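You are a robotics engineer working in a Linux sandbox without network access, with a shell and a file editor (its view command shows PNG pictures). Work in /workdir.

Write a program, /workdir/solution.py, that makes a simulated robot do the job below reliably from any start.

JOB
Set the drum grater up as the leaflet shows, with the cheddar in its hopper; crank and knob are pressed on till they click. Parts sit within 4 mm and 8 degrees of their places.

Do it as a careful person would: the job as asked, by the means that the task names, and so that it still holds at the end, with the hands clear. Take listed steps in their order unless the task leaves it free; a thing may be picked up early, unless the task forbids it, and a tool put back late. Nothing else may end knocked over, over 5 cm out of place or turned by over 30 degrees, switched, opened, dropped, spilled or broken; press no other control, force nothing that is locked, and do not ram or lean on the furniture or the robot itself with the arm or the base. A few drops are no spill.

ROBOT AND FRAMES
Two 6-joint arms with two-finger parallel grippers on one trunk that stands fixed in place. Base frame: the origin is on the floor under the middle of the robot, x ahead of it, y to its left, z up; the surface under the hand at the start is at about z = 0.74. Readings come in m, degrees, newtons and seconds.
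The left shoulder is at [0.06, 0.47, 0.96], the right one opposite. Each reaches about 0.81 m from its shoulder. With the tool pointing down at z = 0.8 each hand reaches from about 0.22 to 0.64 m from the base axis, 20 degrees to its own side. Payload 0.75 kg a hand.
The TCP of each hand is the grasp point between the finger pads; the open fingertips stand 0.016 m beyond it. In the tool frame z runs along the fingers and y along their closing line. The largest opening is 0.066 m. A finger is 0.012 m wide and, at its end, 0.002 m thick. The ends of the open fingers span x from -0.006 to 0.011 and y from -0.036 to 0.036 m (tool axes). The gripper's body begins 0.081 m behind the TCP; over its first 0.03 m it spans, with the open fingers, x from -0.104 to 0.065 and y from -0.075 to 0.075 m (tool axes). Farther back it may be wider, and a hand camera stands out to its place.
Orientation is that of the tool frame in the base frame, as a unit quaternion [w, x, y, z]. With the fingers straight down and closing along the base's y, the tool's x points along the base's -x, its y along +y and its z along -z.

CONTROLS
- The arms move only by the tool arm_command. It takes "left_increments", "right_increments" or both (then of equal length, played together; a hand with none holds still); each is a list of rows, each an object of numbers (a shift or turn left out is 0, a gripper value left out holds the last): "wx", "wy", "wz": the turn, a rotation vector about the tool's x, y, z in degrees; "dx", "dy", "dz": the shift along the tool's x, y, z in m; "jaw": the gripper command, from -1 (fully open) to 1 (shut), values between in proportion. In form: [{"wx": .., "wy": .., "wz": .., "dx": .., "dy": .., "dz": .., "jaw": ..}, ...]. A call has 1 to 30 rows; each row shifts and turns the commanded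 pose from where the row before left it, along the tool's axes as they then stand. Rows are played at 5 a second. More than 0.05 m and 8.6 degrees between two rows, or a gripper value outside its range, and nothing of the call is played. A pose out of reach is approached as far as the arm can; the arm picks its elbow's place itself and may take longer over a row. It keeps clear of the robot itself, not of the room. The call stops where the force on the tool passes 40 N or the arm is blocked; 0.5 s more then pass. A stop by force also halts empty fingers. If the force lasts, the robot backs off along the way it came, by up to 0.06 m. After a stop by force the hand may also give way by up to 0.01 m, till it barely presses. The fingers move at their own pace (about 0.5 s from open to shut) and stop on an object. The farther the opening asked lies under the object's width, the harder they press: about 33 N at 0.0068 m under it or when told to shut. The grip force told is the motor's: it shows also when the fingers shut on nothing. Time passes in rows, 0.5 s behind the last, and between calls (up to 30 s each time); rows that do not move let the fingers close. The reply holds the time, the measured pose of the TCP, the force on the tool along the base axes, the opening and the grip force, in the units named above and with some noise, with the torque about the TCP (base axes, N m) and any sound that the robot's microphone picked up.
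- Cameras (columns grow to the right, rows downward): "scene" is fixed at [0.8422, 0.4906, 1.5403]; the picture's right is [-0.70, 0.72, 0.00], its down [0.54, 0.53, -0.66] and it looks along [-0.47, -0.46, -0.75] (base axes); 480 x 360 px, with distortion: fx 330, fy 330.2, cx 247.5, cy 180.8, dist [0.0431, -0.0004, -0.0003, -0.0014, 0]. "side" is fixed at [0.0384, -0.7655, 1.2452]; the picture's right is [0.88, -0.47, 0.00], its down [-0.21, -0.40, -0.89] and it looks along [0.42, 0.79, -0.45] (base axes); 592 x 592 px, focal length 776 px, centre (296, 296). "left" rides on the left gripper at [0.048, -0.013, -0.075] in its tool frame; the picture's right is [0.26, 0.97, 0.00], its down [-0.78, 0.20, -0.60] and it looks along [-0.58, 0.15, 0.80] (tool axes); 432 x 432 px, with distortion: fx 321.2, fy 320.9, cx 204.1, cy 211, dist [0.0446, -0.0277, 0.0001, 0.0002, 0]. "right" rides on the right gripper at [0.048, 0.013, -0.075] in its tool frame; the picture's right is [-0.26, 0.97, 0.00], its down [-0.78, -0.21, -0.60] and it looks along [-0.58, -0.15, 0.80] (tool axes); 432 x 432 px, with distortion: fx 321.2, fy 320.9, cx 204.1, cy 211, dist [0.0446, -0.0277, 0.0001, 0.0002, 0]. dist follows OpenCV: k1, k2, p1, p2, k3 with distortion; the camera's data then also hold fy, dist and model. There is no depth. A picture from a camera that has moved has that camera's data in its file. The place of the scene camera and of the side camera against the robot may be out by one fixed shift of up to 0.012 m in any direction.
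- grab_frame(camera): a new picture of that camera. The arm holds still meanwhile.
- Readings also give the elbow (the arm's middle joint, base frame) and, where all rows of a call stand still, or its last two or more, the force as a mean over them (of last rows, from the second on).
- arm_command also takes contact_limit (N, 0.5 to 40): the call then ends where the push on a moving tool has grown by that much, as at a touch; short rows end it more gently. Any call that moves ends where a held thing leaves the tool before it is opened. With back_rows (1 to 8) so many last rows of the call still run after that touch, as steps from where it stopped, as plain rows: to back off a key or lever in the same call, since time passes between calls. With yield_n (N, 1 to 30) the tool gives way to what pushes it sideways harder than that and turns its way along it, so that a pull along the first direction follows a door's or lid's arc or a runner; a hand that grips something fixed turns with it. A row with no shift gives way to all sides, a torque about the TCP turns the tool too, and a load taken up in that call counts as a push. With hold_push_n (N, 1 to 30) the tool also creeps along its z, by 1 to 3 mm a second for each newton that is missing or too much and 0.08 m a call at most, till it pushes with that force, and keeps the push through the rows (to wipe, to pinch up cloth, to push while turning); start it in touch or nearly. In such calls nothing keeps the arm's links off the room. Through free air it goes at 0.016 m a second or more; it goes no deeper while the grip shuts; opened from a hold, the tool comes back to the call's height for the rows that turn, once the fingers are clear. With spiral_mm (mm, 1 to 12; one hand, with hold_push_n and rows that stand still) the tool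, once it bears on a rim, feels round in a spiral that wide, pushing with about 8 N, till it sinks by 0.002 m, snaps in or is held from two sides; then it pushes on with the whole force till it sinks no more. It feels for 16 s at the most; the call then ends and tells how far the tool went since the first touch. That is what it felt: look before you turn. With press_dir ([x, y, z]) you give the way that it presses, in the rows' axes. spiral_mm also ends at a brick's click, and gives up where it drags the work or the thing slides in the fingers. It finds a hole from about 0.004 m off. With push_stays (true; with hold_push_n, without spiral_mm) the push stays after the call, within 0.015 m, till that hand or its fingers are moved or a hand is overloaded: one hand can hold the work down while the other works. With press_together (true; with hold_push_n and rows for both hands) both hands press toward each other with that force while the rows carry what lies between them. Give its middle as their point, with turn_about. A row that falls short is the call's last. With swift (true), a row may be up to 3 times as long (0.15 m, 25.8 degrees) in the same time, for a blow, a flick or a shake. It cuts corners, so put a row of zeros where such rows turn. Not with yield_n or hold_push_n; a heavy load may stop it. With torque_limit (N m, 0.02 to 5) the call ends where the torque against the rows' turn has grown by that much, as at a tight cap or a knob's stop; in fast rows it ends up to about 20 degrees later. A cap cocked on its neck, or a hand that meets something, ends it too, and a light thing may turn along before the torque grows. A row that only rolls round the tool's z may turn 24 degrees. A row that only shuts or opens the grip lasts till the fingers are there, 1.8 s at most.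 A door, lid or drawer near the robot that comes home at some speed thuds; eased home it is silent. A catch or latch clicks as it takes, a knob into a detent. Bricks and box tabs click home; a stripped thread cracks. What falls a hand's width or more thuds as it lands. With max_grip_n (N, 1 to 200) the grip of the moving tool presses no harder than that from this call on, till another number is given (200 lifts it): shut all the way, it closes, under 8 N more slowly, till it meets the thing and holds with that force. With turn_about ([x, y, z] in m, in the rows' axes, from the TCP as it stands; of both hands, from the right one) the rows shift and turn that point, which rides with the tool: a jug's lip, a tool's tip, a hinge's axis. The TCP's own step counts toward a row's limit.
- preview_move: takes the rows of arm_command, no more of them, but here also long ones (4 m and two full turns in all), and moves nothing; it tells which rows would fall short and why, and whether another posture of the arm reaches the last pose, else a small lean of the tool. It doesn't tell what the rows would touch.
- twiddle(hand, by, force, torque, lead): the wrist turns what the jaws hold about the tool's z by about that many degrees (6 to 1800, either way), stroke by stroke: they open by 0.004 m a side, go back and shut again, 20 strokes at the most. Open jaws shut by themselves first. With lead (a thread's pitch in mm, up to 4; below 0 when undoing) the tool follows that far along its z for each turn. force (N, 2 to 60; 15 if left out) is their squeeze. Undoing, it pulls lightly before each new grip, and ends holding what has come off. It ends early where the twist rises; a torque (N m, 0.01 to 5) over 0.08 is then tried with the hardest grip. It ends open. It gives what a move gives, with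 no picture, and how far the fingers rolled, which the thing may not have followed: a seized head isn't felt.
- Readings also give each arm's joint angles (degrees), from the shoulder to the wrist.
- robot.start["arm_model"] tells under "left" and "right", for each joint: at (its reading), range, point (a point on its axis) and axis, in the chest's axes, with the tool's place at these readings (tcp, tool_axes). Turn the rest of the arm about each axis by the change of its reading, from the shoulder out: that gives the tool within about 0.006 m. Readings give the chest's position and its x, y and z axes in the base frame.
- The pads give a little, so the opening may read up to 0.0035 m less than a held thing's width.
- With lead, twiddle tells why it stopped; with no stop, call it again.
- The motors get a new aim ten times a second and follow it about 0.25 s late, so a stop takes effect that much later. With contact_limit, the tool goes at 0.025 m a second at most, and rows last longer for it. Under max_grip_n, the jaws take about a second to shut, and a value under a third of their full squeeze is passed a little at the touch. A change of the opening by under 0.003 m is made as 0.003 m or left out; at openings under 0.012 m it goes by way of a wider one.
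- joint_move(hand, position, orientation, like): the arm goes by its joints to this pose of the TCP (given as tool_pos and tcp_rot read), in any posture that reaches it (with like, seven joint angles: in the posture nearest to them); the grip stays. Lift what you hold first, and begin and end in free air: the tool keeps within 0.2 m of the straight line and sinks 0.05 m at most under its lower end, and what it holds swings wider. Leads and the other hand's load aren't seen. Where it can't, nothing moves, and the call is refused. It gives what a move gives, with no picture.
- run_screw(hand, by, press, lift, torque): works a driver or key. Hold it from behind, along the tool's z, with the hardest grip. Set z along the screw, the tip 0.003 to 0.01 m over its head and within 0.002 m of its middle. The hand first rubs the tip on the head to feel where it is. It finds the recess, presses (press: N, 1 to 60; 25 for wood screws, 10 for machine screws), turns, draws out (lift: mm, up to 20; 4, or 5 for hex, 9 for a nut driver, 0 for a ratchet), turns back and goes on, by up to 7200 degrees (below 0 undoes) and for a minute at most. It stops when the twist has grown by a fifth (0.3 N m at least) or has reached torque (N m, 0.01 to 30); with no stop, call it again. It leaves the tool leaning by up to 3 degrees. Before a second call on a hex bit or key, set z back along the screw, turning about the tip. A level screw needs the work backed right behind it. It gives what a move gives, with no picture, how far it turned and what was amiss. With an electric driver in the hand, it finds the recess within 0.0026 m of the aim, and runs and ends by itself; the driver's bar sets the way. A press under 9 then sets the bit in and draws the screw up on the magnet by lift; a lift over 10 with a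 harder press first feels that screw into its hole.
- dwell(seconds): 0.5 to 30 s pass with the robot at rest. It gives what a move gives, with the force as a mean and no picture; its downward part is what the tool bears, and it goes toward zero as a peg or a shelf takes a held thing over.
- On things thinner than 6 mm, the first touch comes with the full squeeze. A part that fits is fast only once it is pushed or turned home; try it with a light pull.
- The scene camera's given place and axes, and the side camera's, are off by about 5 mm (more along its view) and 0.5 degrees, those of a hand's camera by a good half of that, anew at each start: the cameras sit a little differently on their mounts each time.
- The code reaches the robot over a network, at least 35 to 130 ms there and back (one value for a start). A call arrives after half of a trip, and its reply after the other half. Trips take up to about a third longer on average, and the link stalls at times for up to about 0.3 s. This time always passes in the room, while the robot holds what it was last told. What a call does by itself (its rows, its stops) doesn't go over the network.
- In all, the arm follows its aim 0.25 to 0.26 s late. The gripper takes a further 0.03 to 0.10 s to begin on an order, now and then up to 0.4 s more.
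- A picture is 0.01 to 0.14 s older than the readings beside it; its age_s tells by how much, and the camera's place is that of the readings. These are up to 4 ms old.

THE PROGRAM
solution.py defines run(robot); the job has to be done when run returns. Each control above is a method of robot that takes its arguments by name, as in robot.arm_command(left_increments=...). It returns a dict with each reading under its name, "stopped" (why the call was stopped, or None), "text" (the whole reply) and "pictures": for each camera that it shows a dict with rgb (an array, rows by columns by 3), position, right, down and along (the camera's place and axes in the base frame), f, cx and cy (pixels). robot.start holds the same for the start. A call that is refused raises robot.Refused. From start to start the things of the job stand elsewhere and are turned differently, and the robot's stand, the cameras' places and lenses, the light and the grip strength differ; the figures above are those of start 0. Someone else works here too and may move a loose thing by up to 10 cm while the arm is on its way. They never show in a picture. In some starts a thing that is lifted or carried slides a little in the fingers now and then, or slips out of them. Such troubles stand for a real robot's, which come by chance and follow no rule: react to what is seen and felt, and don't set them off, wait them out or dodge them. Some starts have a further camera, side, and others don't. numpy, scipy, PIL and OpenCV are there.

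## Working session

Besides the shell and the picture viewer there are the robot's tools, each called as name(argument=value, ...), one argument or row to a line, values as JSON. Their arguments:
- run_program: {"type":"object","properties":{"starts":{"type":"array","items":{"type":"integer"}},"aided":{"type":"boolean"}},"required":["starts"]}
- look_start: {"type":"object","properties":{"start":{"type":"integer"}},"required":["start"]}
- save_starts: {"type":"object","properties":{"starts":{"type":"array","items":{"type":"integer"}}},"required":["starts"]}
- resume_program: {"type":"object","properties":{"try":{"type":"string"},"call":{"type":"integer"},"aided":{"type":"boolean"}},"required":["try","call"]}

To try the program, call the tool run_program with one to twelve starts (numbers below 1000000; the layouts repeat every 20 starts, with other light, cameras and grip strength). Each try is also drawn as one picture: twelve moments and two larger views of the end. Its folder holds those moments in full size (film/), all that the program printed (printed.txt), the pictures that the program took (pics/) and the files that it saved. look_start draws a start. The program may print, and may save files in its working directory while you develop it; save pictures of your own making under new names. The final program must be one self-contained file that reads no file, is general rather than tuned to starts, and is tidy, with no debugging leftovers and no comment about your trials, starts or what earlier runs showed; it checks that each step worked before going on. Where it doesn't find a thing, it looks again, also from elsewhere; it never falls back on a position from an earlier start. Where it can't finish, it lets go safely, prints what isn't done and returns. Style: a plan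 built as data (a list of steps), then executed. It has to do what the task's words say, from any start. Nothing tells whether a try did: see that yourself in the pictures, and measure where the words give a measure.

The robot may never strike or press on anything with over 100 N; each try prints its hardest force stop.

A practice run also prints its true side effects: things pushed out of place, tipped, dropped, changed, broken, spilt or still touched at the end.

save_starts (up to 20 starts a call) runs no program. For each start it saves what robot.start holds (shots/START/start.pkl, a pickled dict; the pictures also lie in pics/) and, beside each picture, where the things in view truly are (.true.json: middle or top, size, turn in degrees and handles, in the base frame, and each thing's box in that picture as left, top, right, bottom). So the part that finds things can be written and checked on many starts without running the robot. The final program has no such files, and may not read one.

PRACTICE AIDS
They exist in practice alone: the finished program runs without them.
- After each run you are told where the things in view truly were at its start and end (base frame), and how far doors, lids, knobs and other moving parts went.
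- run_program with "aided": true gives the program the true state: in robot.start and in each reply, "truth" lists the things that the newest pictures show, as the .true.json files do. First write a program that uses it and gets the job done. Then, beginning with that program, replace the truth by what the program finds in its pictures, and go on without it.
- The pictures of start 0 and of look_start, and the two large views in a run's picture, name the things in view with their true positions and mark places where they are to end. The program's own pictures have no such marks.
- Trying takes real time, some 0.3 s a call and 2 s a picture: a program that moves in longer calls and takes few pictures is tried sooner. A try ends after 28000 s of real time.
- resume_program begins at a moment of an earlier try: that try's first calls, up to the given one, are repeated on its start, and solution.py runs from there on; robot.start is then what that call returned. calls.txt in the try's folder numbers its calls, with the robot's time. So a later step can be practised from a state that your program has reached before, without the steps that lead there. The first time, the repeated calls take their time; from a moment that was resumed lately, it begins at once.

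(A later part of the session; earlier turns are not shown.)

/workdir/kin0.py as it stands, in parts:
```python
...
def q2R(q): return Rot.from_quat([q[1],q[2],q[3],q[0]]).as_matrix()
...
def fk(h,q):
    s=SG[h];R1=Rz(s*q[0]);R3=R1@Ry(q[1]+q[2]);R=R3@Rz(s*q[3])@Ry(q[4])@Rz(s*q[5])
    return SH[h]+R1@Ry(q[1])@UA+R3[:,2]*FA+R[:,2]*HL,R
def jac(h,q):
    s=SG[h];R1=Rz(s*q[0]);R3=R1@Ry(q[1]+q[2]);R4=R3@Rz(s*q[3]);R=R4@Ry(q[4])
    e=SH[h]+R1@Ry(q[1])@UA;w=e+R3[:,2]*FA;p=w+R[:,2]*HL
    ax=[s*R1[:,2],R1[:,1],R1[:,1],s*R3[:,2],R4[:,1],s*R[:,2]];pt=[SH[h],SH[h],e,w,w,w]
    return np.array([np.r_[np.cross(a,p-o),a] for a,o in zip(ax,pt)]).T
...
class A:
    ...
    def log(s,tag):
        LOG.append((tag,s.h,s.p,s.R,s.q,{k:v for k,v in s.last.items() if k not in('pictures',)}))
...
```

View /workdir/v/a.png

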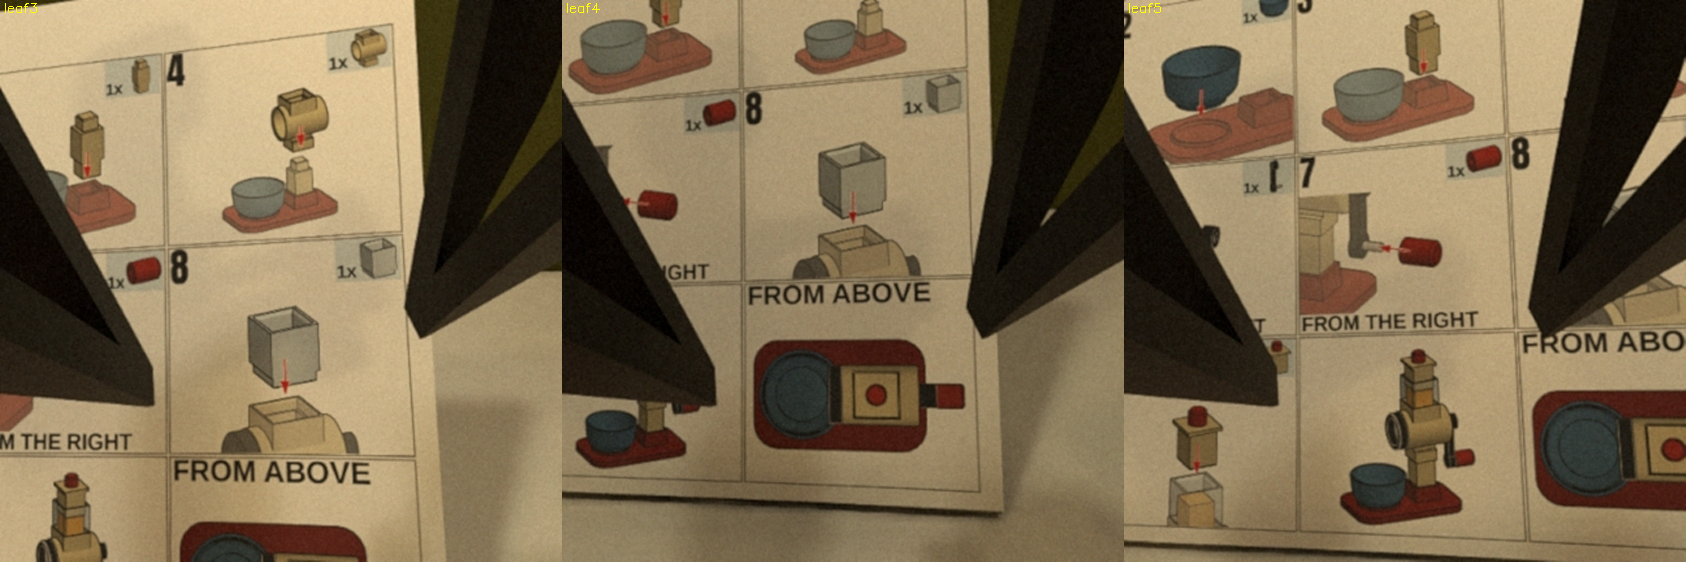

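View /workdir/v/b.png

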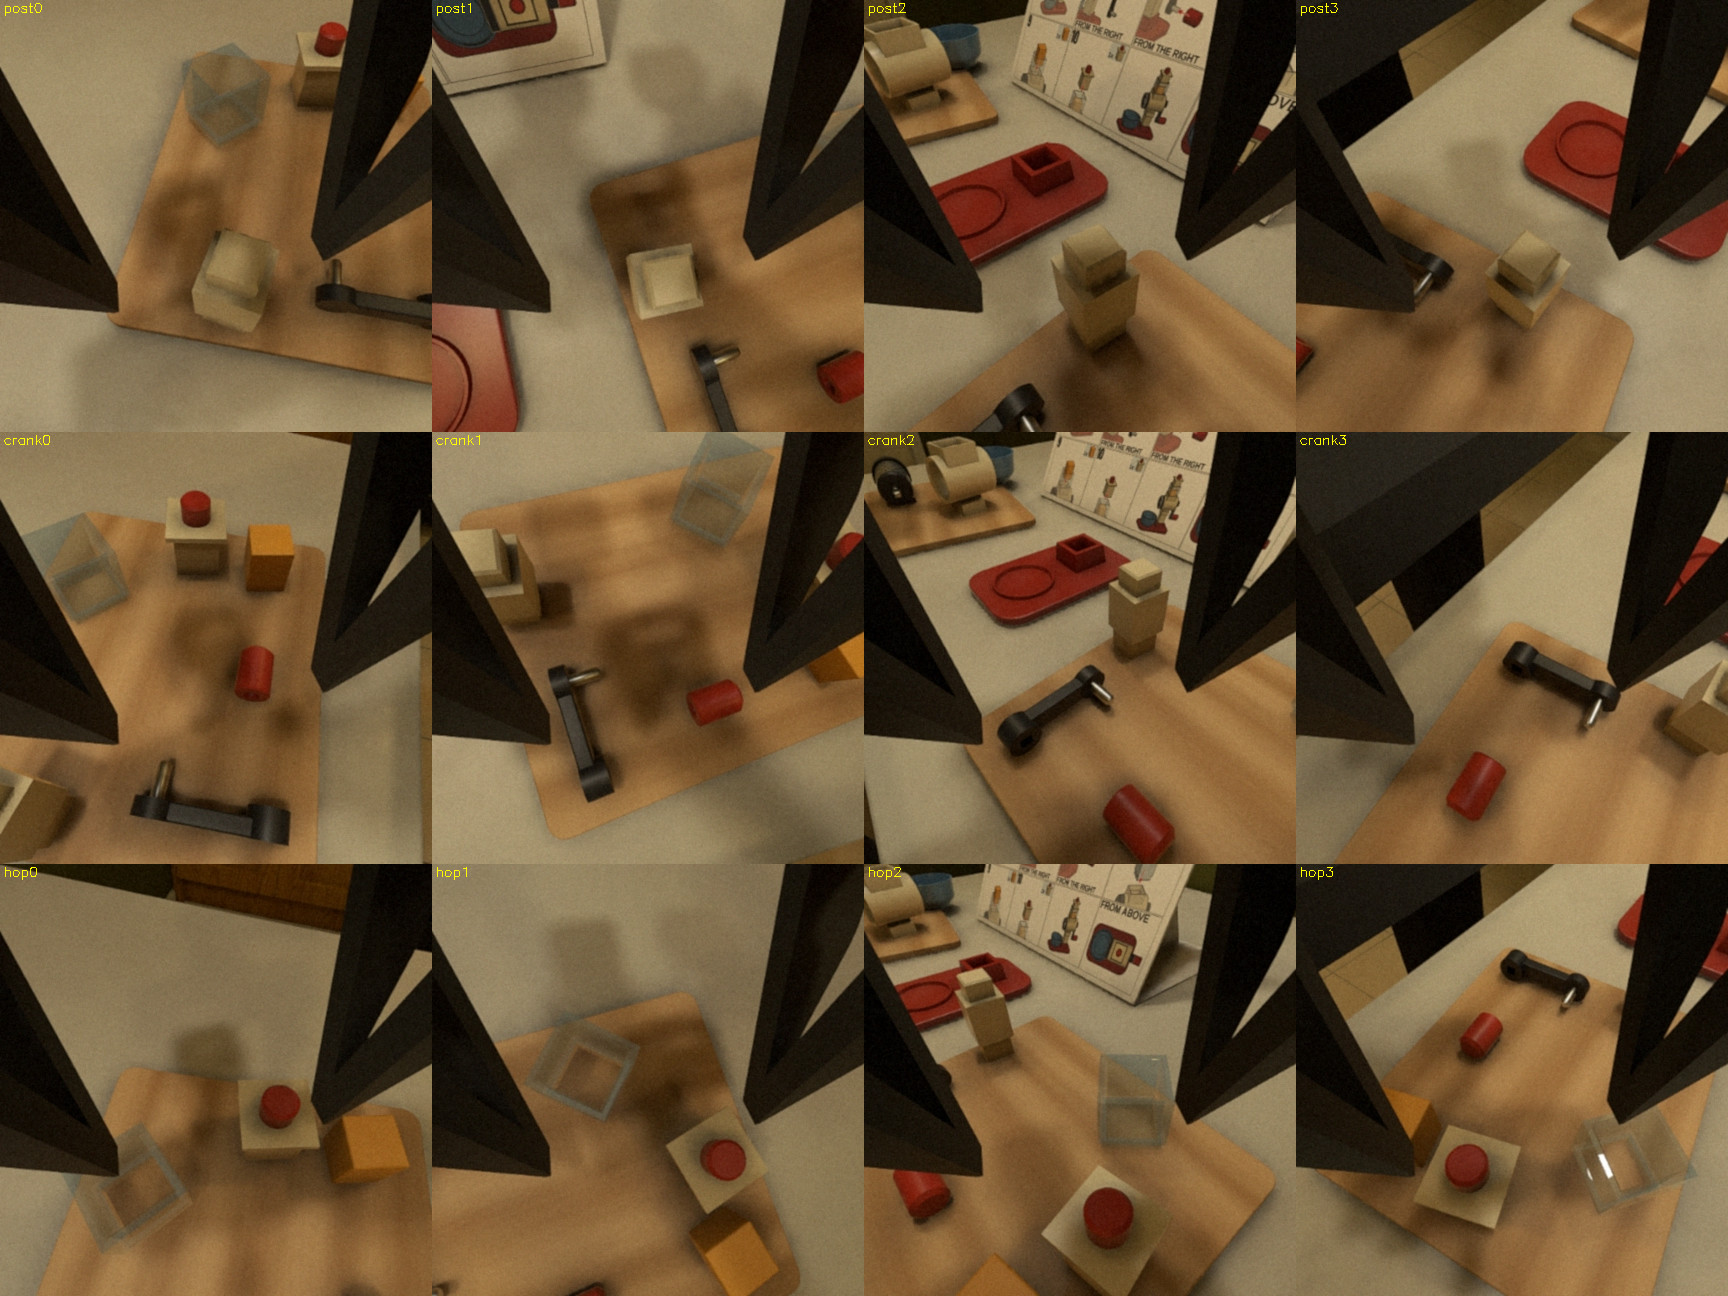

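View /workdir/v/c.png

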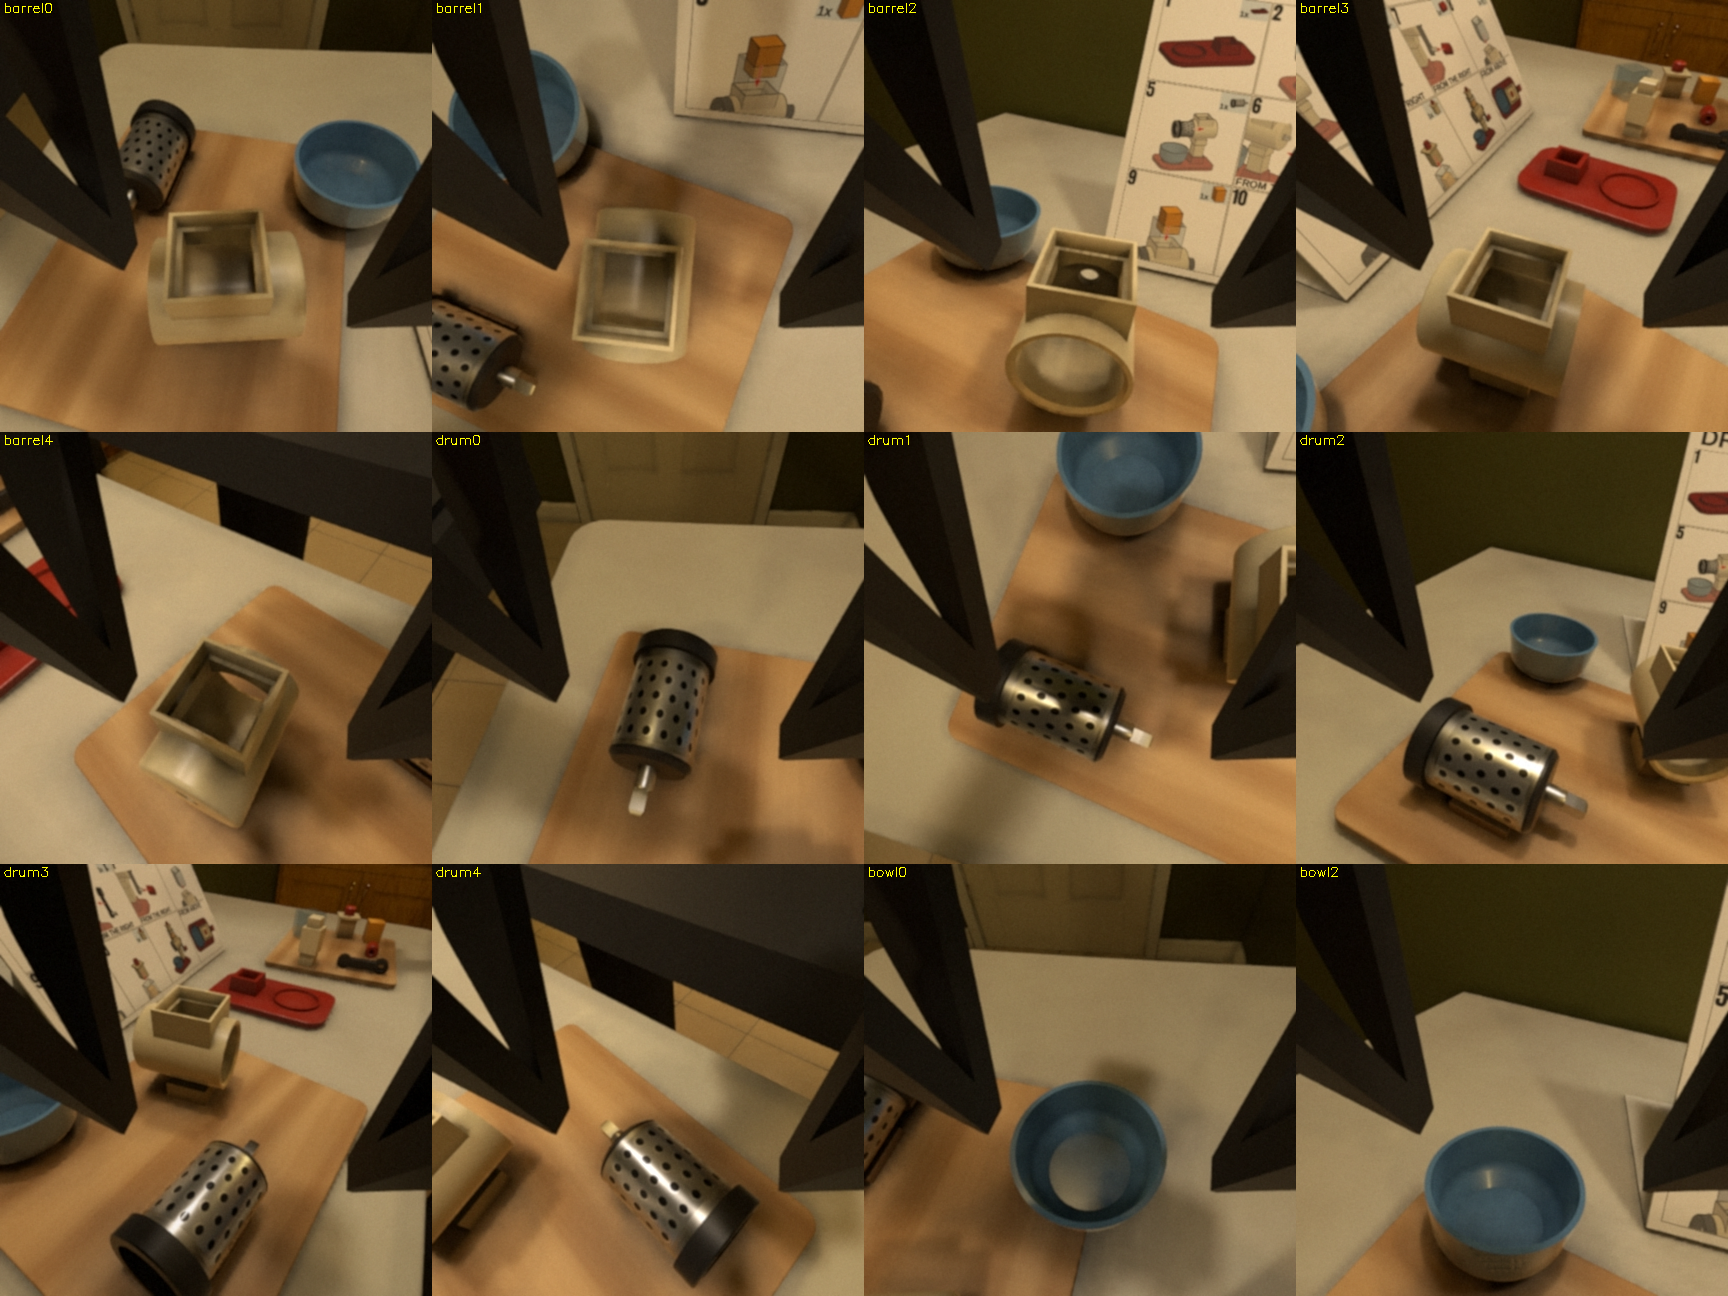

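```bash
cd /workdir; cat > t2.py <<'E'
from kin0 import *
np.set_printoptions(suppress=True,linewidth=200,precision=2)
L=pickle.load(open('runs/003_start0/log.pkl','rb'))
prev={};E=[];T=[]
for i,(tag,h,p,R,q,r) in enumerate(L):
    qm=np.array(r[h+'_joint angles'])[[0,1,3,4,5,6]]
    pm=np.array(r[h+'_tool_pos']);Rm=q2R(r[h+'_tcp_rot'])
    tau=jac(h,qm).T@np.r_[r[h+'_wrist_force'],r[h+'_wrist_torque']]
    dq=q-prev.get(h,q); prev[h]=q
    if i<24: print(tag,h[0],'dq',dq.round(0),'qm-qc',qm-q,'tau',tau,'fk',(fk(h,qm)[0]-pm)*1000)
    if tag=='dwell':E.append(qm-q);T.append(tau)
E=np.array(E);T=np.array(T)
for j in range(6):
    k=np.polyfit(np.radians(E[:,j]),T[:,j],1);print(j,k,np.std(T[:,j]-np.polyval(k,np.radians(E[:,j]))),np.percentile(E[:,j],[0,10,25,50,75,90,100]))
print(L[3][5]['text'])
E
python3 t2.py
```

```text
move l dq [0. 0. 0. 0. 0. 0.] qm-qc [ 0.02  1.26 -0.86  0.3   0.61  0.02] tau [ 0.18 -0.3  -4.46  0.04 -2.59  0.03] fk [0.05 0.04 0.3 ]
move r dq [0. 0. 0. 0. 0. 0.] qm-qc [-0.02 -0.49  0.45 -0.29  0.7   0.22] tau [-0.08  2.33  5.91  0.3   4.63  0.08] fk [-0.17  0.18 -0.12]
dwell r dq [0. 0. 0. 0. 0. 0.] qm-qc [-0.02 -0.39  0.25 -0.39  0.6   0.22] tau [-1.23  2.13  5.83  0.03  4.66  0.1 ] fk [ 0.08 -0.16  0.4 ]
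move r dq [  3.  -6.  18.  -3. -12.   6.] qm-qc [-0.15  2.37 -1.18 -0.32  0.93 -0.2 ] tau [ 0.55 -0.15 -5.39 -0.   -3.84  0.08] fk [ 0.   -0.09  0.39]
dwell r dq [0. 0. 0. 0. 0. 0.] qm-qc [-0.15  2.27 -0.88 -0.42  0.83 -0.1 ] tau [-0.69  0.11 -5.05 -0.29 -3.53  0.04] fk [ 0.15 -0.05  0.22]
move r dq [  8.  14. -26.  -3.  13.   7.] qm-qc [-0.03 -0.36  0.13 -0.39  0.35 -0.12] tau [-1.36  2.25  5.89  0.12  4.85  0.03] fk [-0.22  0.38  1.09]
dwell r dq [0. 0. 0. 0. 0. 0.] qm-qc [-0.03 -0.16 -0.27 -0.39  0.55 -0.12] tau [-0.93  2.44  5.77  0.26  4.63  0.09] fk [-0.27  0.24  0.78]
move r dq [ -7. -38.  38.  11.  26.  14.] qm-qc [ 0.25  1.89 -0.79 -0.6  -0.3  -0.25] tau [ 0.42 -0.57 -5.04  0.02 -3.83 -0.07] fk [ 0.   -0.04  0.16]
move r dq [ 11.  29. -26.   4. -12. -60.] qm-qc [-0.19 -0.29  0.09 -0.67  0.55  0.22] tau [-0.14  2.55  6.25 -0.29  4.87 -0.02] fk [ 0.02 -0.1   0.59]
dwell r dq [0. 0. 0. 0. 0. 0.] qm-qc [-0.19  0.01 -0.31 -0.57  0.55  0.22] tau [ 0.11  2.29  5.99 -0.19  4.72  0.01] fk [-0.16 -0.07  0.36]
move r dq [-11. -13.  23.   7.  -2. 116.] qm-qc [ 0.1   1.98 -0.64 -0.7   0.27 -0.31] tau [-0.77 -0.57 -5.44 -0.01 -3.82 -0.06] fk [-0.16 -0.1   0.02]
dwell r dq [0. 0. 0. 0. 0. 0.] qm-qc [ 0.1   1.88 -0.54 -0.7   0.27 -0.21] tau [-0.23 -0.09 -4.59  0.1  -3.46 -0.06] fk [-0.45 -0.13  0.3 ]
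move r dq [ -3.  25. -42.   7.  42. -57.] qm-qc [ 0.16  0.14 -0.7  -0.51  0.45  0.34] tau [ 2.3   2.71  5.63 -0.01  4.95  0.09] fk [-0.02 -0.08  0.34]
dwell r dq [0. 0. 0. 0. 0. 0.] qm-qc [ 0.16  0.14 -0.7  -0.51  0.45  0.24] tau [ 0.69  0.71  2.69 -0.2   2.88  0.13] fk [-0.32  0.12  0.44]
move r dq [  4. -37.  62. -11. -58. -72.] qm-qc [-0.25  1.72 -0.83 -0.05  0.5   0.11] tau [-0.58  0.08 -4.29  0.14 -2.73  0.09] fk [-0.22  0.47  0.4 ]
dwell r dq [0. 0. 0. 0. 0. 0.] qm-qc [-0.25  1.52 -0.43 -0.05  0.2   0.01] tau [-0.31  0.03 -4.71  0.21 -2.92  0.06] fk [-0.11  0.35  0.7 ]
move r dq [  3.   8. -14. -12.  14. -62.] qm-qc [-0.05 -0.6   0.31 -0.23  0.04  0.4 ] tau [-1.04  0.95  5.11  0.02  3.18  0.07] fk [-0.31 -0.34  0.78]
dwell r dq [0. 0. 0. 0. 0. 0.] qm-qc [-0.05 -0.4   0.01 -0.23  0.14  0.3 ] tau [-0.76  1.89  5.53  0.13  3.07  0.11] fk [0.07 0.33 0.5 ]
move r dq [ -3. -15.  25.  17. -10. 188.] qm-qc [-0.    1.37 -0.78 -0.4   0.61 -0.47] tau [-0.15  0.47 -4.18  0.11 -2.67 -0.09] fk [-0.23  0.38  0.53]
dwell r dq [0. 0. 0. 0. 0. 0.] qm-qc [-0.    1.37 -0.68 -0.4   0.61 -0.37] tau [-0.36  0.03 -4.28  0.05 -2.54 -0.09] fk [-0.52  0.1   0.09]
move r dq [ -4.  17. -23.   4.  32. -62.] qm-qc [ 0.22 -0.62  0.29 -0.63 -0.29  0.54] tau [ 1.05  1.12  4.65 -0.4   2.47  0.03] fk [0.14 0.13 0.13]
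dwell r dq [0. 0. 0. 0. 0. 0.] qm-qc [ 0.12 -0.62  0.29 -0.53 -0.19  0.24] tau [ 0.94  0.39  3.73 -0.26  2.22  0.03] fk [-0.22 -0.25  0.17]
move r dq [  5. -29.  39.  -9. -44. -66.] qm-qc [-0.14  0.89 -0.45 -0.43  0.32  0.67] tau [-0.4   0.41 -3.8   0.1  -2.24  0.06] fk [0.05 0.09 0.61]
dwell r dq [0. 0. 0. 0. 0. 0.] qm-qc [-0.14  0.89 -0.25 -0.43  0.12  0.57] tau [-0.29  0.19 -4.03  0.15 -2.25  0.07] fk [-0.01 -0.05  0.07]
0 [21.61  0.09] 0.5943339185503361 [-0.56 -0.32 -0.24 -0.13  0.05  0.11  0.2 ]
1 [-19.11   0.78] 0.7246747916978262 [-1.02 -0.81 -0.62 -0.39  0.89  1.37  2.27]
2 [347.58   1.43] 3.0001880093554094 [-0.88 -0.56 -0.38  0.11  0.36  0.58  0.82]
3 [-3.41 -0.02] 0.16978335848479242 [-0.7  -0.53 -0.39  0.27  0.83  1.06  1.7 ]
4 [-119.21    1.34] 2.5742979696097206 [-0.41 -0.15 -0.07  0.12  0.3   0.55  0.83]
5 [2.77 0.04] 0.05688556314236412 [-1.3  -1.1  -0.59 -0.17  0.22  0.3   0.85]
time_s: 6.9
left_tool_pos: [0.3506, 0.2988, 0.9961]
left_tcp_rot: [-0.009, -0.001, 1.0, 0.002]
left_wrist_force: [9.6, -6.4, 1.7]
left_wrist_torque: [0.18, 0.14, 0.01]
left_finger_gap: 0.066
left_grasp_force: 0.2
left_joint angles: [30.3, -2.2, 0.0, 105.0, 0.4, 78.3, 30.3]
left_elbow: [0.1008, 0.4459, 1.262]
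right_tool_pos: [0.5542, -0.1123, 0.8607]
right_tcp_rot: [0.221, -0.212, 0.951, 0.041]
right_wrist_force: [18.8, 14.9, -3.3]
right_wrist_torque: [-0.08, 0.21, -0.09]
right_finger_gap: 0.066
right_grasp_force: 0.1
right_joint angles: [38.0, 41.6, 0.0, 68.8, -9.2, 44.7, 17.9]
right_elbow: [0.2519, -0.3201, 1.145]
right joints allow a turn about the tool's z of: [150.0, -190.0]
chest position: [-0.0001, 0.0001, 0.9603]
chest axes: [[1.0, 0.0, 0.0], [0.0, 1.0, 0.0], [0.0, 0.0, 1.0]]
```

```bash
cd /workdir; mkdir -p src; cat > src/a_geom.py <<'E'
# ---------------------------------------------------------------- poses

def rot(axis, degrees):
    """Rotation matrix about a coordinate axis (0, 1, 2) or about a vector."""
    axis = np.eye(3)[axis] if np.isscalar(axis) else unit(axis)
    return cv2.Rodrigues(axis * np.radians(degrees))[0]


def unit(v):
    v = np.asarray(v, float)
    return v / np.maximum(np.linalg.norm(v, axis=-1, keepdims=True), 1e-12)


def pose(R=None, p=(0, 0, 0)):
    T = np.eye(4)
    if R is not None:
        T[:3, :3] = R
    T[:3, 3] = p
    return T


def shift(x, y, z):
    return pose(None, (x, y, z))


def inv(T):
    return pose(T[:3, :3].T, -T[:3, :3].T @ T[:3, 3])


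def apply(T, points):
    return np.asarray(points) @ T[:3, :3].T + T[:3, 3]


def moved(T, by):
    return pose(T[:3, :3], T[:3, 3] + by)


def rotvec(R):
    v = 0.5 * np.array([R[2, 1] - R[1, 2], R[0, 2] - R[2, 0], R[1, 0] - R[0, 1]])
    sine, cosine = np.linalg.norm(v), 0.5 * (np.trace(R) - 1)
    if cosine < -0.99:
        return Rotation.from_matrix(R).as_rotvec()
    return v * (np.arctan2(sine, cosine) / sine if sine > 1e-12 else 1.0)


def nudged(T, d):
    """T shifted by d[:3] and turned about its own origin by d[3:], both in the outer frame."""
    return pose(cv2.Rodrigues(np.array(d[3:], float))[0] @ T[:3, :3], T[:3, 3] + d[:3])


def delta(A, B):
    """The nudge that takes B to A."""
    return np.concatenate([A[:3, 3] - B[:3, 3], rotvec(A[:3, :3] @ B[:3, :3].T)])


def apart(A, B):
    """Distance and angle (degrees) between two poses."""
    d = delta(A, B)
    return np.linalg.norm(d[:3]), np.degrees(np.linalg.norm(d[3:]))


def skew(v):
    return np.array([[0, -v[2], v[1]], [v[2], 0, -v[0]], [-v[1], v[0], 0]])


# ---------------------------------------------------------------- solid models

class Piece:
    """A convex solid lofted between two outlines (mm) along an axis; paint None cuts it away."""

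    def __init__(self, paint, low, high, z0, z1, at=(0, 0), axis=2):
        def lift(outline, z):
            flat = np.column_stack([outline + at, np.full(len(outline), z)])
            return np.roll(flat, (axis + 1) % 3, axis=1) * MM

        self.paint = paint
        self.low, self.high = lift(low, z0), lift(high, z1)
        self.sides = unit(np.cross(np.roll(self.low, -1, 0) - self.low, self.high - self.low))
        up = np.eye(3)[axis]
        self.normals = np.vstack([self.sides, -up, up])
        self.offsets = np.r_[(self.sides * self.low).sum(1), -z0 * MM, z1 * MM]


def rectangle(a, b):
    return np.array([[a, b], [-a, b], [-a, -b], [a, -b]]) / 2


def circle(diameter, corners=36):
    a = (np.arange(corners) + 0.5) * 2 * np.pi / corners
    return np.column_stack([np.cos(a), np.sin(a)]) * diameter / (1 + np.cos(np.pi / corners))


def block(paint, a, b, z0, z1, at=(0, 0), axis=2, grow=0):
    return Piece(paint, rectangle(a, b), rectangle(a + grow, b + grow), z0, z1, at, axis)


def disc(paint, diameter, z0, z1, at=(0, 0), axis=2, grow=0):
    corners = 36 if diameter > 30 else 20
    return Piece(paint, circle(diameter, corners), circle(diameter + grow, corners), z0, z1, at, axis)


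def plate(paint, a, b, radius, z0, z1, grow=0):
    middles = np.repeat(rectangle(a - 2 * radius, b - 2 * radius), 5, axis=0)
    angles = np.radians(np.repeat(np.arange(4) * 90, 5) + np.tile(np.linspace(0, 90, 5), 4))
    arcs = np.column_stack([np.cos(angles), np.sin(angles)])
    return Piece(paint, middles + arcs * radius, middles + arcs * (radius + grow / 2), z0, z1)


class Shape:
    """Pieces added and cut in their order, with sample points on the edges and on the surface."""

    def __init__(self, pieces, spacing=2.5 * MM):
        self.pieces, self.spacing = pieces, spacing
        self.normals = np.vstack([p.normals for p in pieces]).astype(np.float32)
        self.offsets = np.concatenate([p.offsets for p in pieces]).astype(np.float32)
        self.starts = np.cumsum([0] + [len(p.offsets) for p in pieces[:-1]])
        self.paints = np.array([-1 if p.paint is None else p.paint for p in pieces])
        self.corners = np.vstack([np.vstack([p.low, p.high]) for p in pieces if p.paint is not None])
        self.middle = (self.corners.min(0) + self.corners.max(0)) / 2
        self.radius = np.linalg.norm(self.corners - self.middle, axis=1).max()
        self._sample_edges()
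        self._sample_skin()

    def _depths(self, points):
        heights = self.normals @ np.asarray(points, np.float32).T - self.offsets[:, None]
        return np.array([rows.max(0) for rows in np.split(heights, self.starts[1:])])

    def _paint_of(self, within):
        paint = np.full(within.shape[1:], -1)
        for k, colour in enumerate(self.paints):
            paint[within[k]] = colour
        return paint

    def paint_at(self, points):
        """The paint of the solid at each point, -1 in the air."""
        return self._paint_of(self._depths(points) < 0)

    def distance(self, points):
        """A lower bound of each point's distance from the solid, negative inside."""
        out = np.full(len(points), np.inf)
        for depth, colour in zip(self._depths(points), self.paints):
            out = np.minimum(out, depth) if colour >= 0 else np.maximum(out, -depth)
        return out

    def hides(self, eye, points, slack=0.8 * MM):
        """Whether the solid lies between the eye and each point."""
        rays = points - eye
        length = np.linalg.norm(rays, axis=1)
        rays = rays / length[:, None]
        ahead = rays @ (self.middle - eye)
        near = (np.sum((self.middle - eye) ** 2) - ahead ** 2 < self.radius ** 2) & (ahead - self.radius < length)
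        hidden = np.zeros(len(points), bool)
        if near.any():
            slope = self.normals @ rays[near].T.astype(np.float32) + np.float32(1e-12)
            t = (self.offsets - self.normals @ eye.astype(np.float32))[:, None] / slope
            enter = np.array([r.max(0) for r in np.split(np.where(slope < 0, t, 0), self.starts[1:])])
            leave = np.array([r.min(0) for r in np.split(np.where(slope > 0, t, 9), self.starts[1:])])
            probe = np.where(self.paints[:, None] >= 0, enter, leave) + 5e-5
            solid = self._paint_of((probe > enter[:, None]) & (probe < leave[:, None])) >= 0
            hidden[near] = (solid & (probe < length[near] - slack)).any(0)
        return hidden

    def _sample_edges(self):
        rows, lines = [], 0
        for piece in self.pieces:
            is_round = len(piece.low) > 8
            for ring in (piece.low, piece.high):
                for a, b in zip(ring, np.roll(ring, -1, 0)):
                    rows.append((a, b, lines, np.zeros(3), np.zeros(3)))
                    lines += not is_round
                lines += 1
            for a, b, before, after in zip(piece.low, piece.high, np.roll(piece.sides, 1, 0), piece.sides):
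                rows.append((a, b, lines, before * is_round, after * is_round))
                lines += 1
        a, b, line, before, after = (np.array(column) for column in zip(*rows))
        counts = np.maximum(1, np.round(np.linalg.norm(b - a, axis=1) / self.spacing)).astype(int)
        row = np.repeat(np.arange(len(a)), counts)
        share = np.concatenate([(np.arange(n) + 0.5) / n for n in counts])
        points, along = a[row] + (b - a)[row] * share[:, None], unit(b - a)[row]
        # A ring of probes round each sample tells whether the finished solid has an edge there.
        u = unit(np.cross(along, np.eye(3)[np.abs(along).argmin(1)]))
        angles = (np.arange(24) + 0.5) * np.pi / 12
        spokes = u[:, None] * np.cos(angles)[:, None] + np.cross(along, u)[:, None] * np.sin(angles)[:, None]
        paint = np.stack([self.paint_at(points + 0.2 * MM * spokes[:, k]) for k in range(24)], 1)
        filled = paint >= 0
        index = np.arange(len(points))
        first = (filled & ~np.roll(filled, 1, 1)).argmax(1)
        last = (filled & ~np.roll(filled, -1, 1)).argmax(1)
        amount, smooth = filled.sum(1), before[row].any(1)
        crease = (np.abs(amount - 12) > 1) | (paint[index, first] != paint[index, last])
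        keep = (amount > 1) & (amount < 23) & np.where(smooth, np.abs(amount - 12) <= 2, crease)
        twins = cKDTree(np.c_[points, np.abs(along) * 0.01]).query_pairs(0.3 * MM, output_type='ndarray')
        keep[twins[keep[twins[:, 0]], 1]] = False
        self.edge, self.along, self.line = points[keep], along[keep], line[row][keep]
        self.outward = -unit((spokes * filled[..., None]).sum(1))[keep]
        self.before, self.after, self.smooth = before[row][keep], after[row][keep], smooth[keep]
        self.edge_paint = paint[index, first][keep]
        self.src = (row[keep], share[keep])  #DEV

    def _sample_skin(self):
        rng = np.random.default_rng(0)
        points, normals = [], []
        for piece in self.pieces:
            a, b = piece.low, piece.high
            c, d = np.roll(a, -1, 0), np.roll(b, -1, 0)
            faces = [(a, c, d, piece.sides), (a, d, b, piece.sides),
                     (a, c, a * 0 + a.mean(0), a * 0 + piece.normals[-2]),
                     (b, d, b * 0 + b.mean(0), b * 0 + piece.normals[-1])]
            p, q, r, n = (np.vstack(column) for column in zip(*faces))
            area = np.linalg.norm(np.cross(q - p, r - p), axis=1) / 2
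            pick = rng.choice(len(area), int(area.sum() / (1.6 * self.spacing) ** 2) + 1, p=area / area.sum())
            w = rng.dirichlet(np.ones(3), len(pick))
            points.append(p[pick] * w[:, :1] + q[pick] * w[:, 1:2] + r[pick] * w[:, 2:])
            normals.append(n[pick] * (-1 if piece.paint is None else 1))
        points, normals = np.vstack(points), np.vstack(normals)
        paint = self.paint_at(points - 0.1 * MM * normals)
        keep = rng.permutation(np.flatnonzero((paint >= 0) & (self.paint_at(points + 0.1 * MM * normals) < 0)))
        self.skin, self.skin_normal, self.skin_paint = points[keep], normals[keep], paint[keep]

    def edges_from(self, eye, clear=False):
        """Indices of the edge samples that show from the eye; a clear solid hides none."""
        rays = self.edge - eye
        turning = (rays * self.before).sum(1) * (rays * self.after).sum(1) < 0
        index = np.flatnonzero(~self.smooth | turning)
        if clear:
            return index
        return index[~self.hides(eye, self.edge[index] + 0.25 * MM * self.outward[index])]


E
cat > src/_head.py <<'E'
import cv2
import numpy as np
from scipy.spatial import cKDTree
from scipy.spatial.transform import Rotation

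MM = 0.001
TABLE, WOOD, RED, CREAM, ORANGE, BLUE, BLACK, STEEL, GLASS = range(9)

E
cat > g0.py <<'E'
exec(open('/workdir/src/_head.py').read());exec(open('/workdir/src/a_geom.py').read())
import pickle,glob,json,time
np.set_printoptions(suppress=True,linewidth=200,precision=2)
D=dict(b_t=12,b_r=25,b_rx=-33,b_ro=74,b_ri=68,b_rh=15,b_sx=45,b_so=40,b_si=28,b_sf=12,
 p_a=26,p_h1=20,p_h2=62,p_b=22,
 r_zc=46,r_in=52,r_to=50,r_ti=44,r_tx=0,r_fo=32,r_fx=0,r_wall=35,r_hole=12,r_led=84,r_tj=38,
 d_fl=14,d_b=50,d_b1=78,d_b2=82,d_sh=10,d_s1=95,d_sq=8,d_in=44,
 h_s=42,h_sh=8,h_i=38,u_b=34,u_h=40,u_f=44,u_k=20,
 w_i=85,w_f=62,w_fh=6,w_m=80,w_mh=18,
 c_hh=14,c_bd=18,c_bh=12,c_aw=12,c_a0=0,c_a1=8,c_pd=8,c_sq=9,c_b0=0,k_h=9,o_r=15)
def models(D):
    g=type('g',(),D)
    zi=g.r_zc+np.sqrt(900-(g.r_to/2)**2);zf=g.r_zc-np.sqrt(900-(g.r_fo/2)**2)
    cx=43-g.c_bd/2
    return {
 'base':[plate(RED,180,112,g.b_r,0,g.b_t),disc(RED,g.b_ro,g.b_t,g.b_rh,(g.b_rx,0)),disc(None,g.b_ri,g.b_t,g.b_rh,(g.b_rx,0)),block(RED,g.b_so,g.b_so,g.b_t,34,(g.b_sx,0)),block(None,g.b_si,g.b_si,g.b_sf,34,(g.b_sx,0))],
 'post':[block(CREAM,g.p_a,g.p_a,0,g.p_h1),block(CREAM,32,32,g.p_h1,g.p_h2),block(CREAM,g.p_b,g.p_b,g.p_h2,78)],
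 'barrel':[disc(CREAM,60,-39,g.r_tx-g.r_to/2,(0,g.r_zc),0),disc(CREAM,60,g.r_tx-g.r_to/2,g.r_tx+g.r_to/2,(0,g.r_zc),0),disc(CREAM,60,g.r_tx+g.r_to/2,39,(0,g.r_zc),0),block(CREAM,g.r_to,g.r_to,zi,92,(g.r_tx,0)),block(CREAM,g.r_fo,g.r_fo,0,zf,(g.r_fx,0)),
    disc(None,g.r_in,-39,g.r_wall,(0,g.r_zc),0),disc(None,g.r_hole,g.r_wall,39,(0,g.r_zc),0),block(None,g.r_ti,g.r_ti,g.r_led,92,(g.r_tx,0)),block(None,g.r_tj,g.r_tj,g.r_zc,g.r_led,(g.r_tx,0))],
 'drum':[disc(BLACK,56,0,g.d_fl),disc(STEEL,g.d_b,g.d_fl,g.d_b1),disc(BLACK,g.d_b,g.d_b1,g.d_b2),disc(STEEL,g.d_sh,g.d_b2,g.d_s1),block(STEEL,g.d_sq,g.d_sq,g.d_s1,107),disc(None,g.d_in,0,g.d_b1-2)],
 'hopper':[block(GLASS,g.h_s,g.h_s,0,g.h_sh),block(GLASS,46,46,g.h_sh,52),block(None,g.h_i,g.h_i,0,52)],
 'cheddar':[block(ORANGE,32,32,0,42)],
 'pusher':[block(CREAM,g.u_b,g.u_b,0,g.u_h),block(CREAM,44,44,g.u_h,g.u_f),disc(RED,g.u_k,g.u_f,60)],
 'bowl':[disc(BLUE,g.w_f,0,g.w_fh),disc(BLUE,g.w_f,g.w_fh,g.w_mh,grow=g.w_m-g.w_f),disc(BLUE,g.w_m,g.w_mh,46,grow=91-g.w_m),disc(None,g.w_m-8,g.w_mh-4,46,grow=g.w_i-g.w_m+8)],
 'crank':[disc(BLACK,24,0,g.c_hh,(-31,0)),disc(BLACK,g.c_bd,g.c_b0,g.c_bh,(cx,0)),block(BLACK,62,g.c_aw,g.c_a0,g.c_a1),disc(STEEL,g.c_pd,g.c_bh,30,(cx,0)),block(None,g.c_sq,g.c_sq,0,g.c_hh,(-31,0))],
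 'knob':[disc(RED,24,0,33),disc(None,g.k_h,0,18)],
 'board':[plate(WOOD,270,230,g.o_r,0,12)]}
SP=dict(board=8*MM,base=3.5*MM)
def shapes(D): return {k:Shape(v,SP.get(k,2.5*MM)) for k,v in models(D).items()}
NM={'grater base':'base','grater post':'post','grater barrel':'barrel','grating drum':'drum','grater hopper':'hopper','cheddar block':'cheddar','grater pusher':'pusher','small blue bowl':'bowl','grater crank':'crank','grater knob':'knob'}
def truthposes(th):
    o={}
    for t in th:
        c=np.array(t['centre']);R=rot(2,t['yaw'])
        if t['name']=='prep board': o['board'+('L' if t['size'][2]>0.015 else 'R')]=pose(R,[c[0],c[1],0.74]);continue
        if t['name'] not in NM: continue
        n=NM[t['name']]
        if n=='drum': R=R@rot(2,-90)@rot(0,t['tilt'])
        if n in('crank','knob'): R=R@rot(0,90)
        o[n]=pose(R,c-R[:,2]*t['size'][2]/2)
    return o
def campose(p):
    U,_,V=np.linalg.svd(np.column_stack([p['right'],p['down'],p['along']]));return pose(U@V,p['position'])
def proj(p,X):
    x=X[:,0]/X[:,2];y=X[:,1]/X[:,2];k1,k2,p1,p2,k3=p.get('dist',np.zeros(5));r=np.minimum(x*x+y*y,1.5);g=1+r*(k1+r*(k2+r*k3))
    return np.column_stack([p['f']*(x*g+2*p1*x*y+p2*(r+2*x*x))+p['cx'],p.get('fy',p['f'])*(y*g+p1*(r+2*y*y)+2*p2*x*y)+p['cy']])
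def kind(n): return 'board' if n.startswith('board') else n
def visible(S,P,C,n):
    s=S[kind(n)];idx=s.edges_from(apply(inv(P[n]),C[:3,3]),n=='hopper')
    W=apply(P[n],s.edge[idx]+0.25*MM*s.outward[idx]);ok=apply(inv(C),W)[:,2]>0.02
    for m in P:
        if m!=n and m!='hopper':
            Ti=inv(P[m]);ok&=~S[kind(m)].hides(apply(Ti,C[:3,3]),apply(Ti,W))
    return idx[ok]
def overlay(pic,S,P,C,sc=2):
    im=cv2.resize(pic['rgb'][:,:,::-1],None,fx=sc,fy=sc,interpolation=cv2.INTER_CUBIC)
    for n in P:
        uv=proj(pic,apply(inv(C)@P[n],S[kind(n)].edge[visible(S,P,C,n)]))
        for u,v in (uv+0.5)*sc-0.5:
            if abs(u)<5000 and abs(v)<5000: cv2.circle(im,(int(u*16),int(v*16)),10,(0,255,0),-1,cv2.LINE_AA,4)
    return im
E
cat > t3.py <<'E'
from g0 import *
t=time.time();S=shapes(D);print(time.time()-t,{k:(len(s.edge),len(s.skin)) for k,s in S.items()})
P=truthposes(json.load(open('shots/0/pics/000_scene.true.json'))['things'])
ims=[]
for n in ['post2','crank0','hop2','barrel0','barrel3','drum2']:
    d=pickle.load(open(f'runs/003_start0/{n}.pkl','rb'));t=time.time()
    ims.append(overlay(d['pic'],S,P,campose(d['pic']),1.25)[::-1,::-1]);print(time.time()-t)
cv2.imwrite('v/a.png',np.vstack([np.hstack(ims[:3]),np.hstack(ims[3:])]))
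E
python3 t3.py
```

```text
0.1774616241455078 {'base': (936, 1830), 'post': (380, 679), 'barrel': (2702, 2489), 'drum': (2984, 1851), 'hopper': (568, 1157), 'cheddar': (172, 465), 'pusher': (488, 673), 'bowl': (1620, 1729), 'crank': (619, 356), 'knob': (520, 244), 'board': (292, 827)}
0.032498836517333984
0.024697542190551758
0.028421878814697266
0.02227187156677246
0.027402162551879883
0.025638580322265625
```

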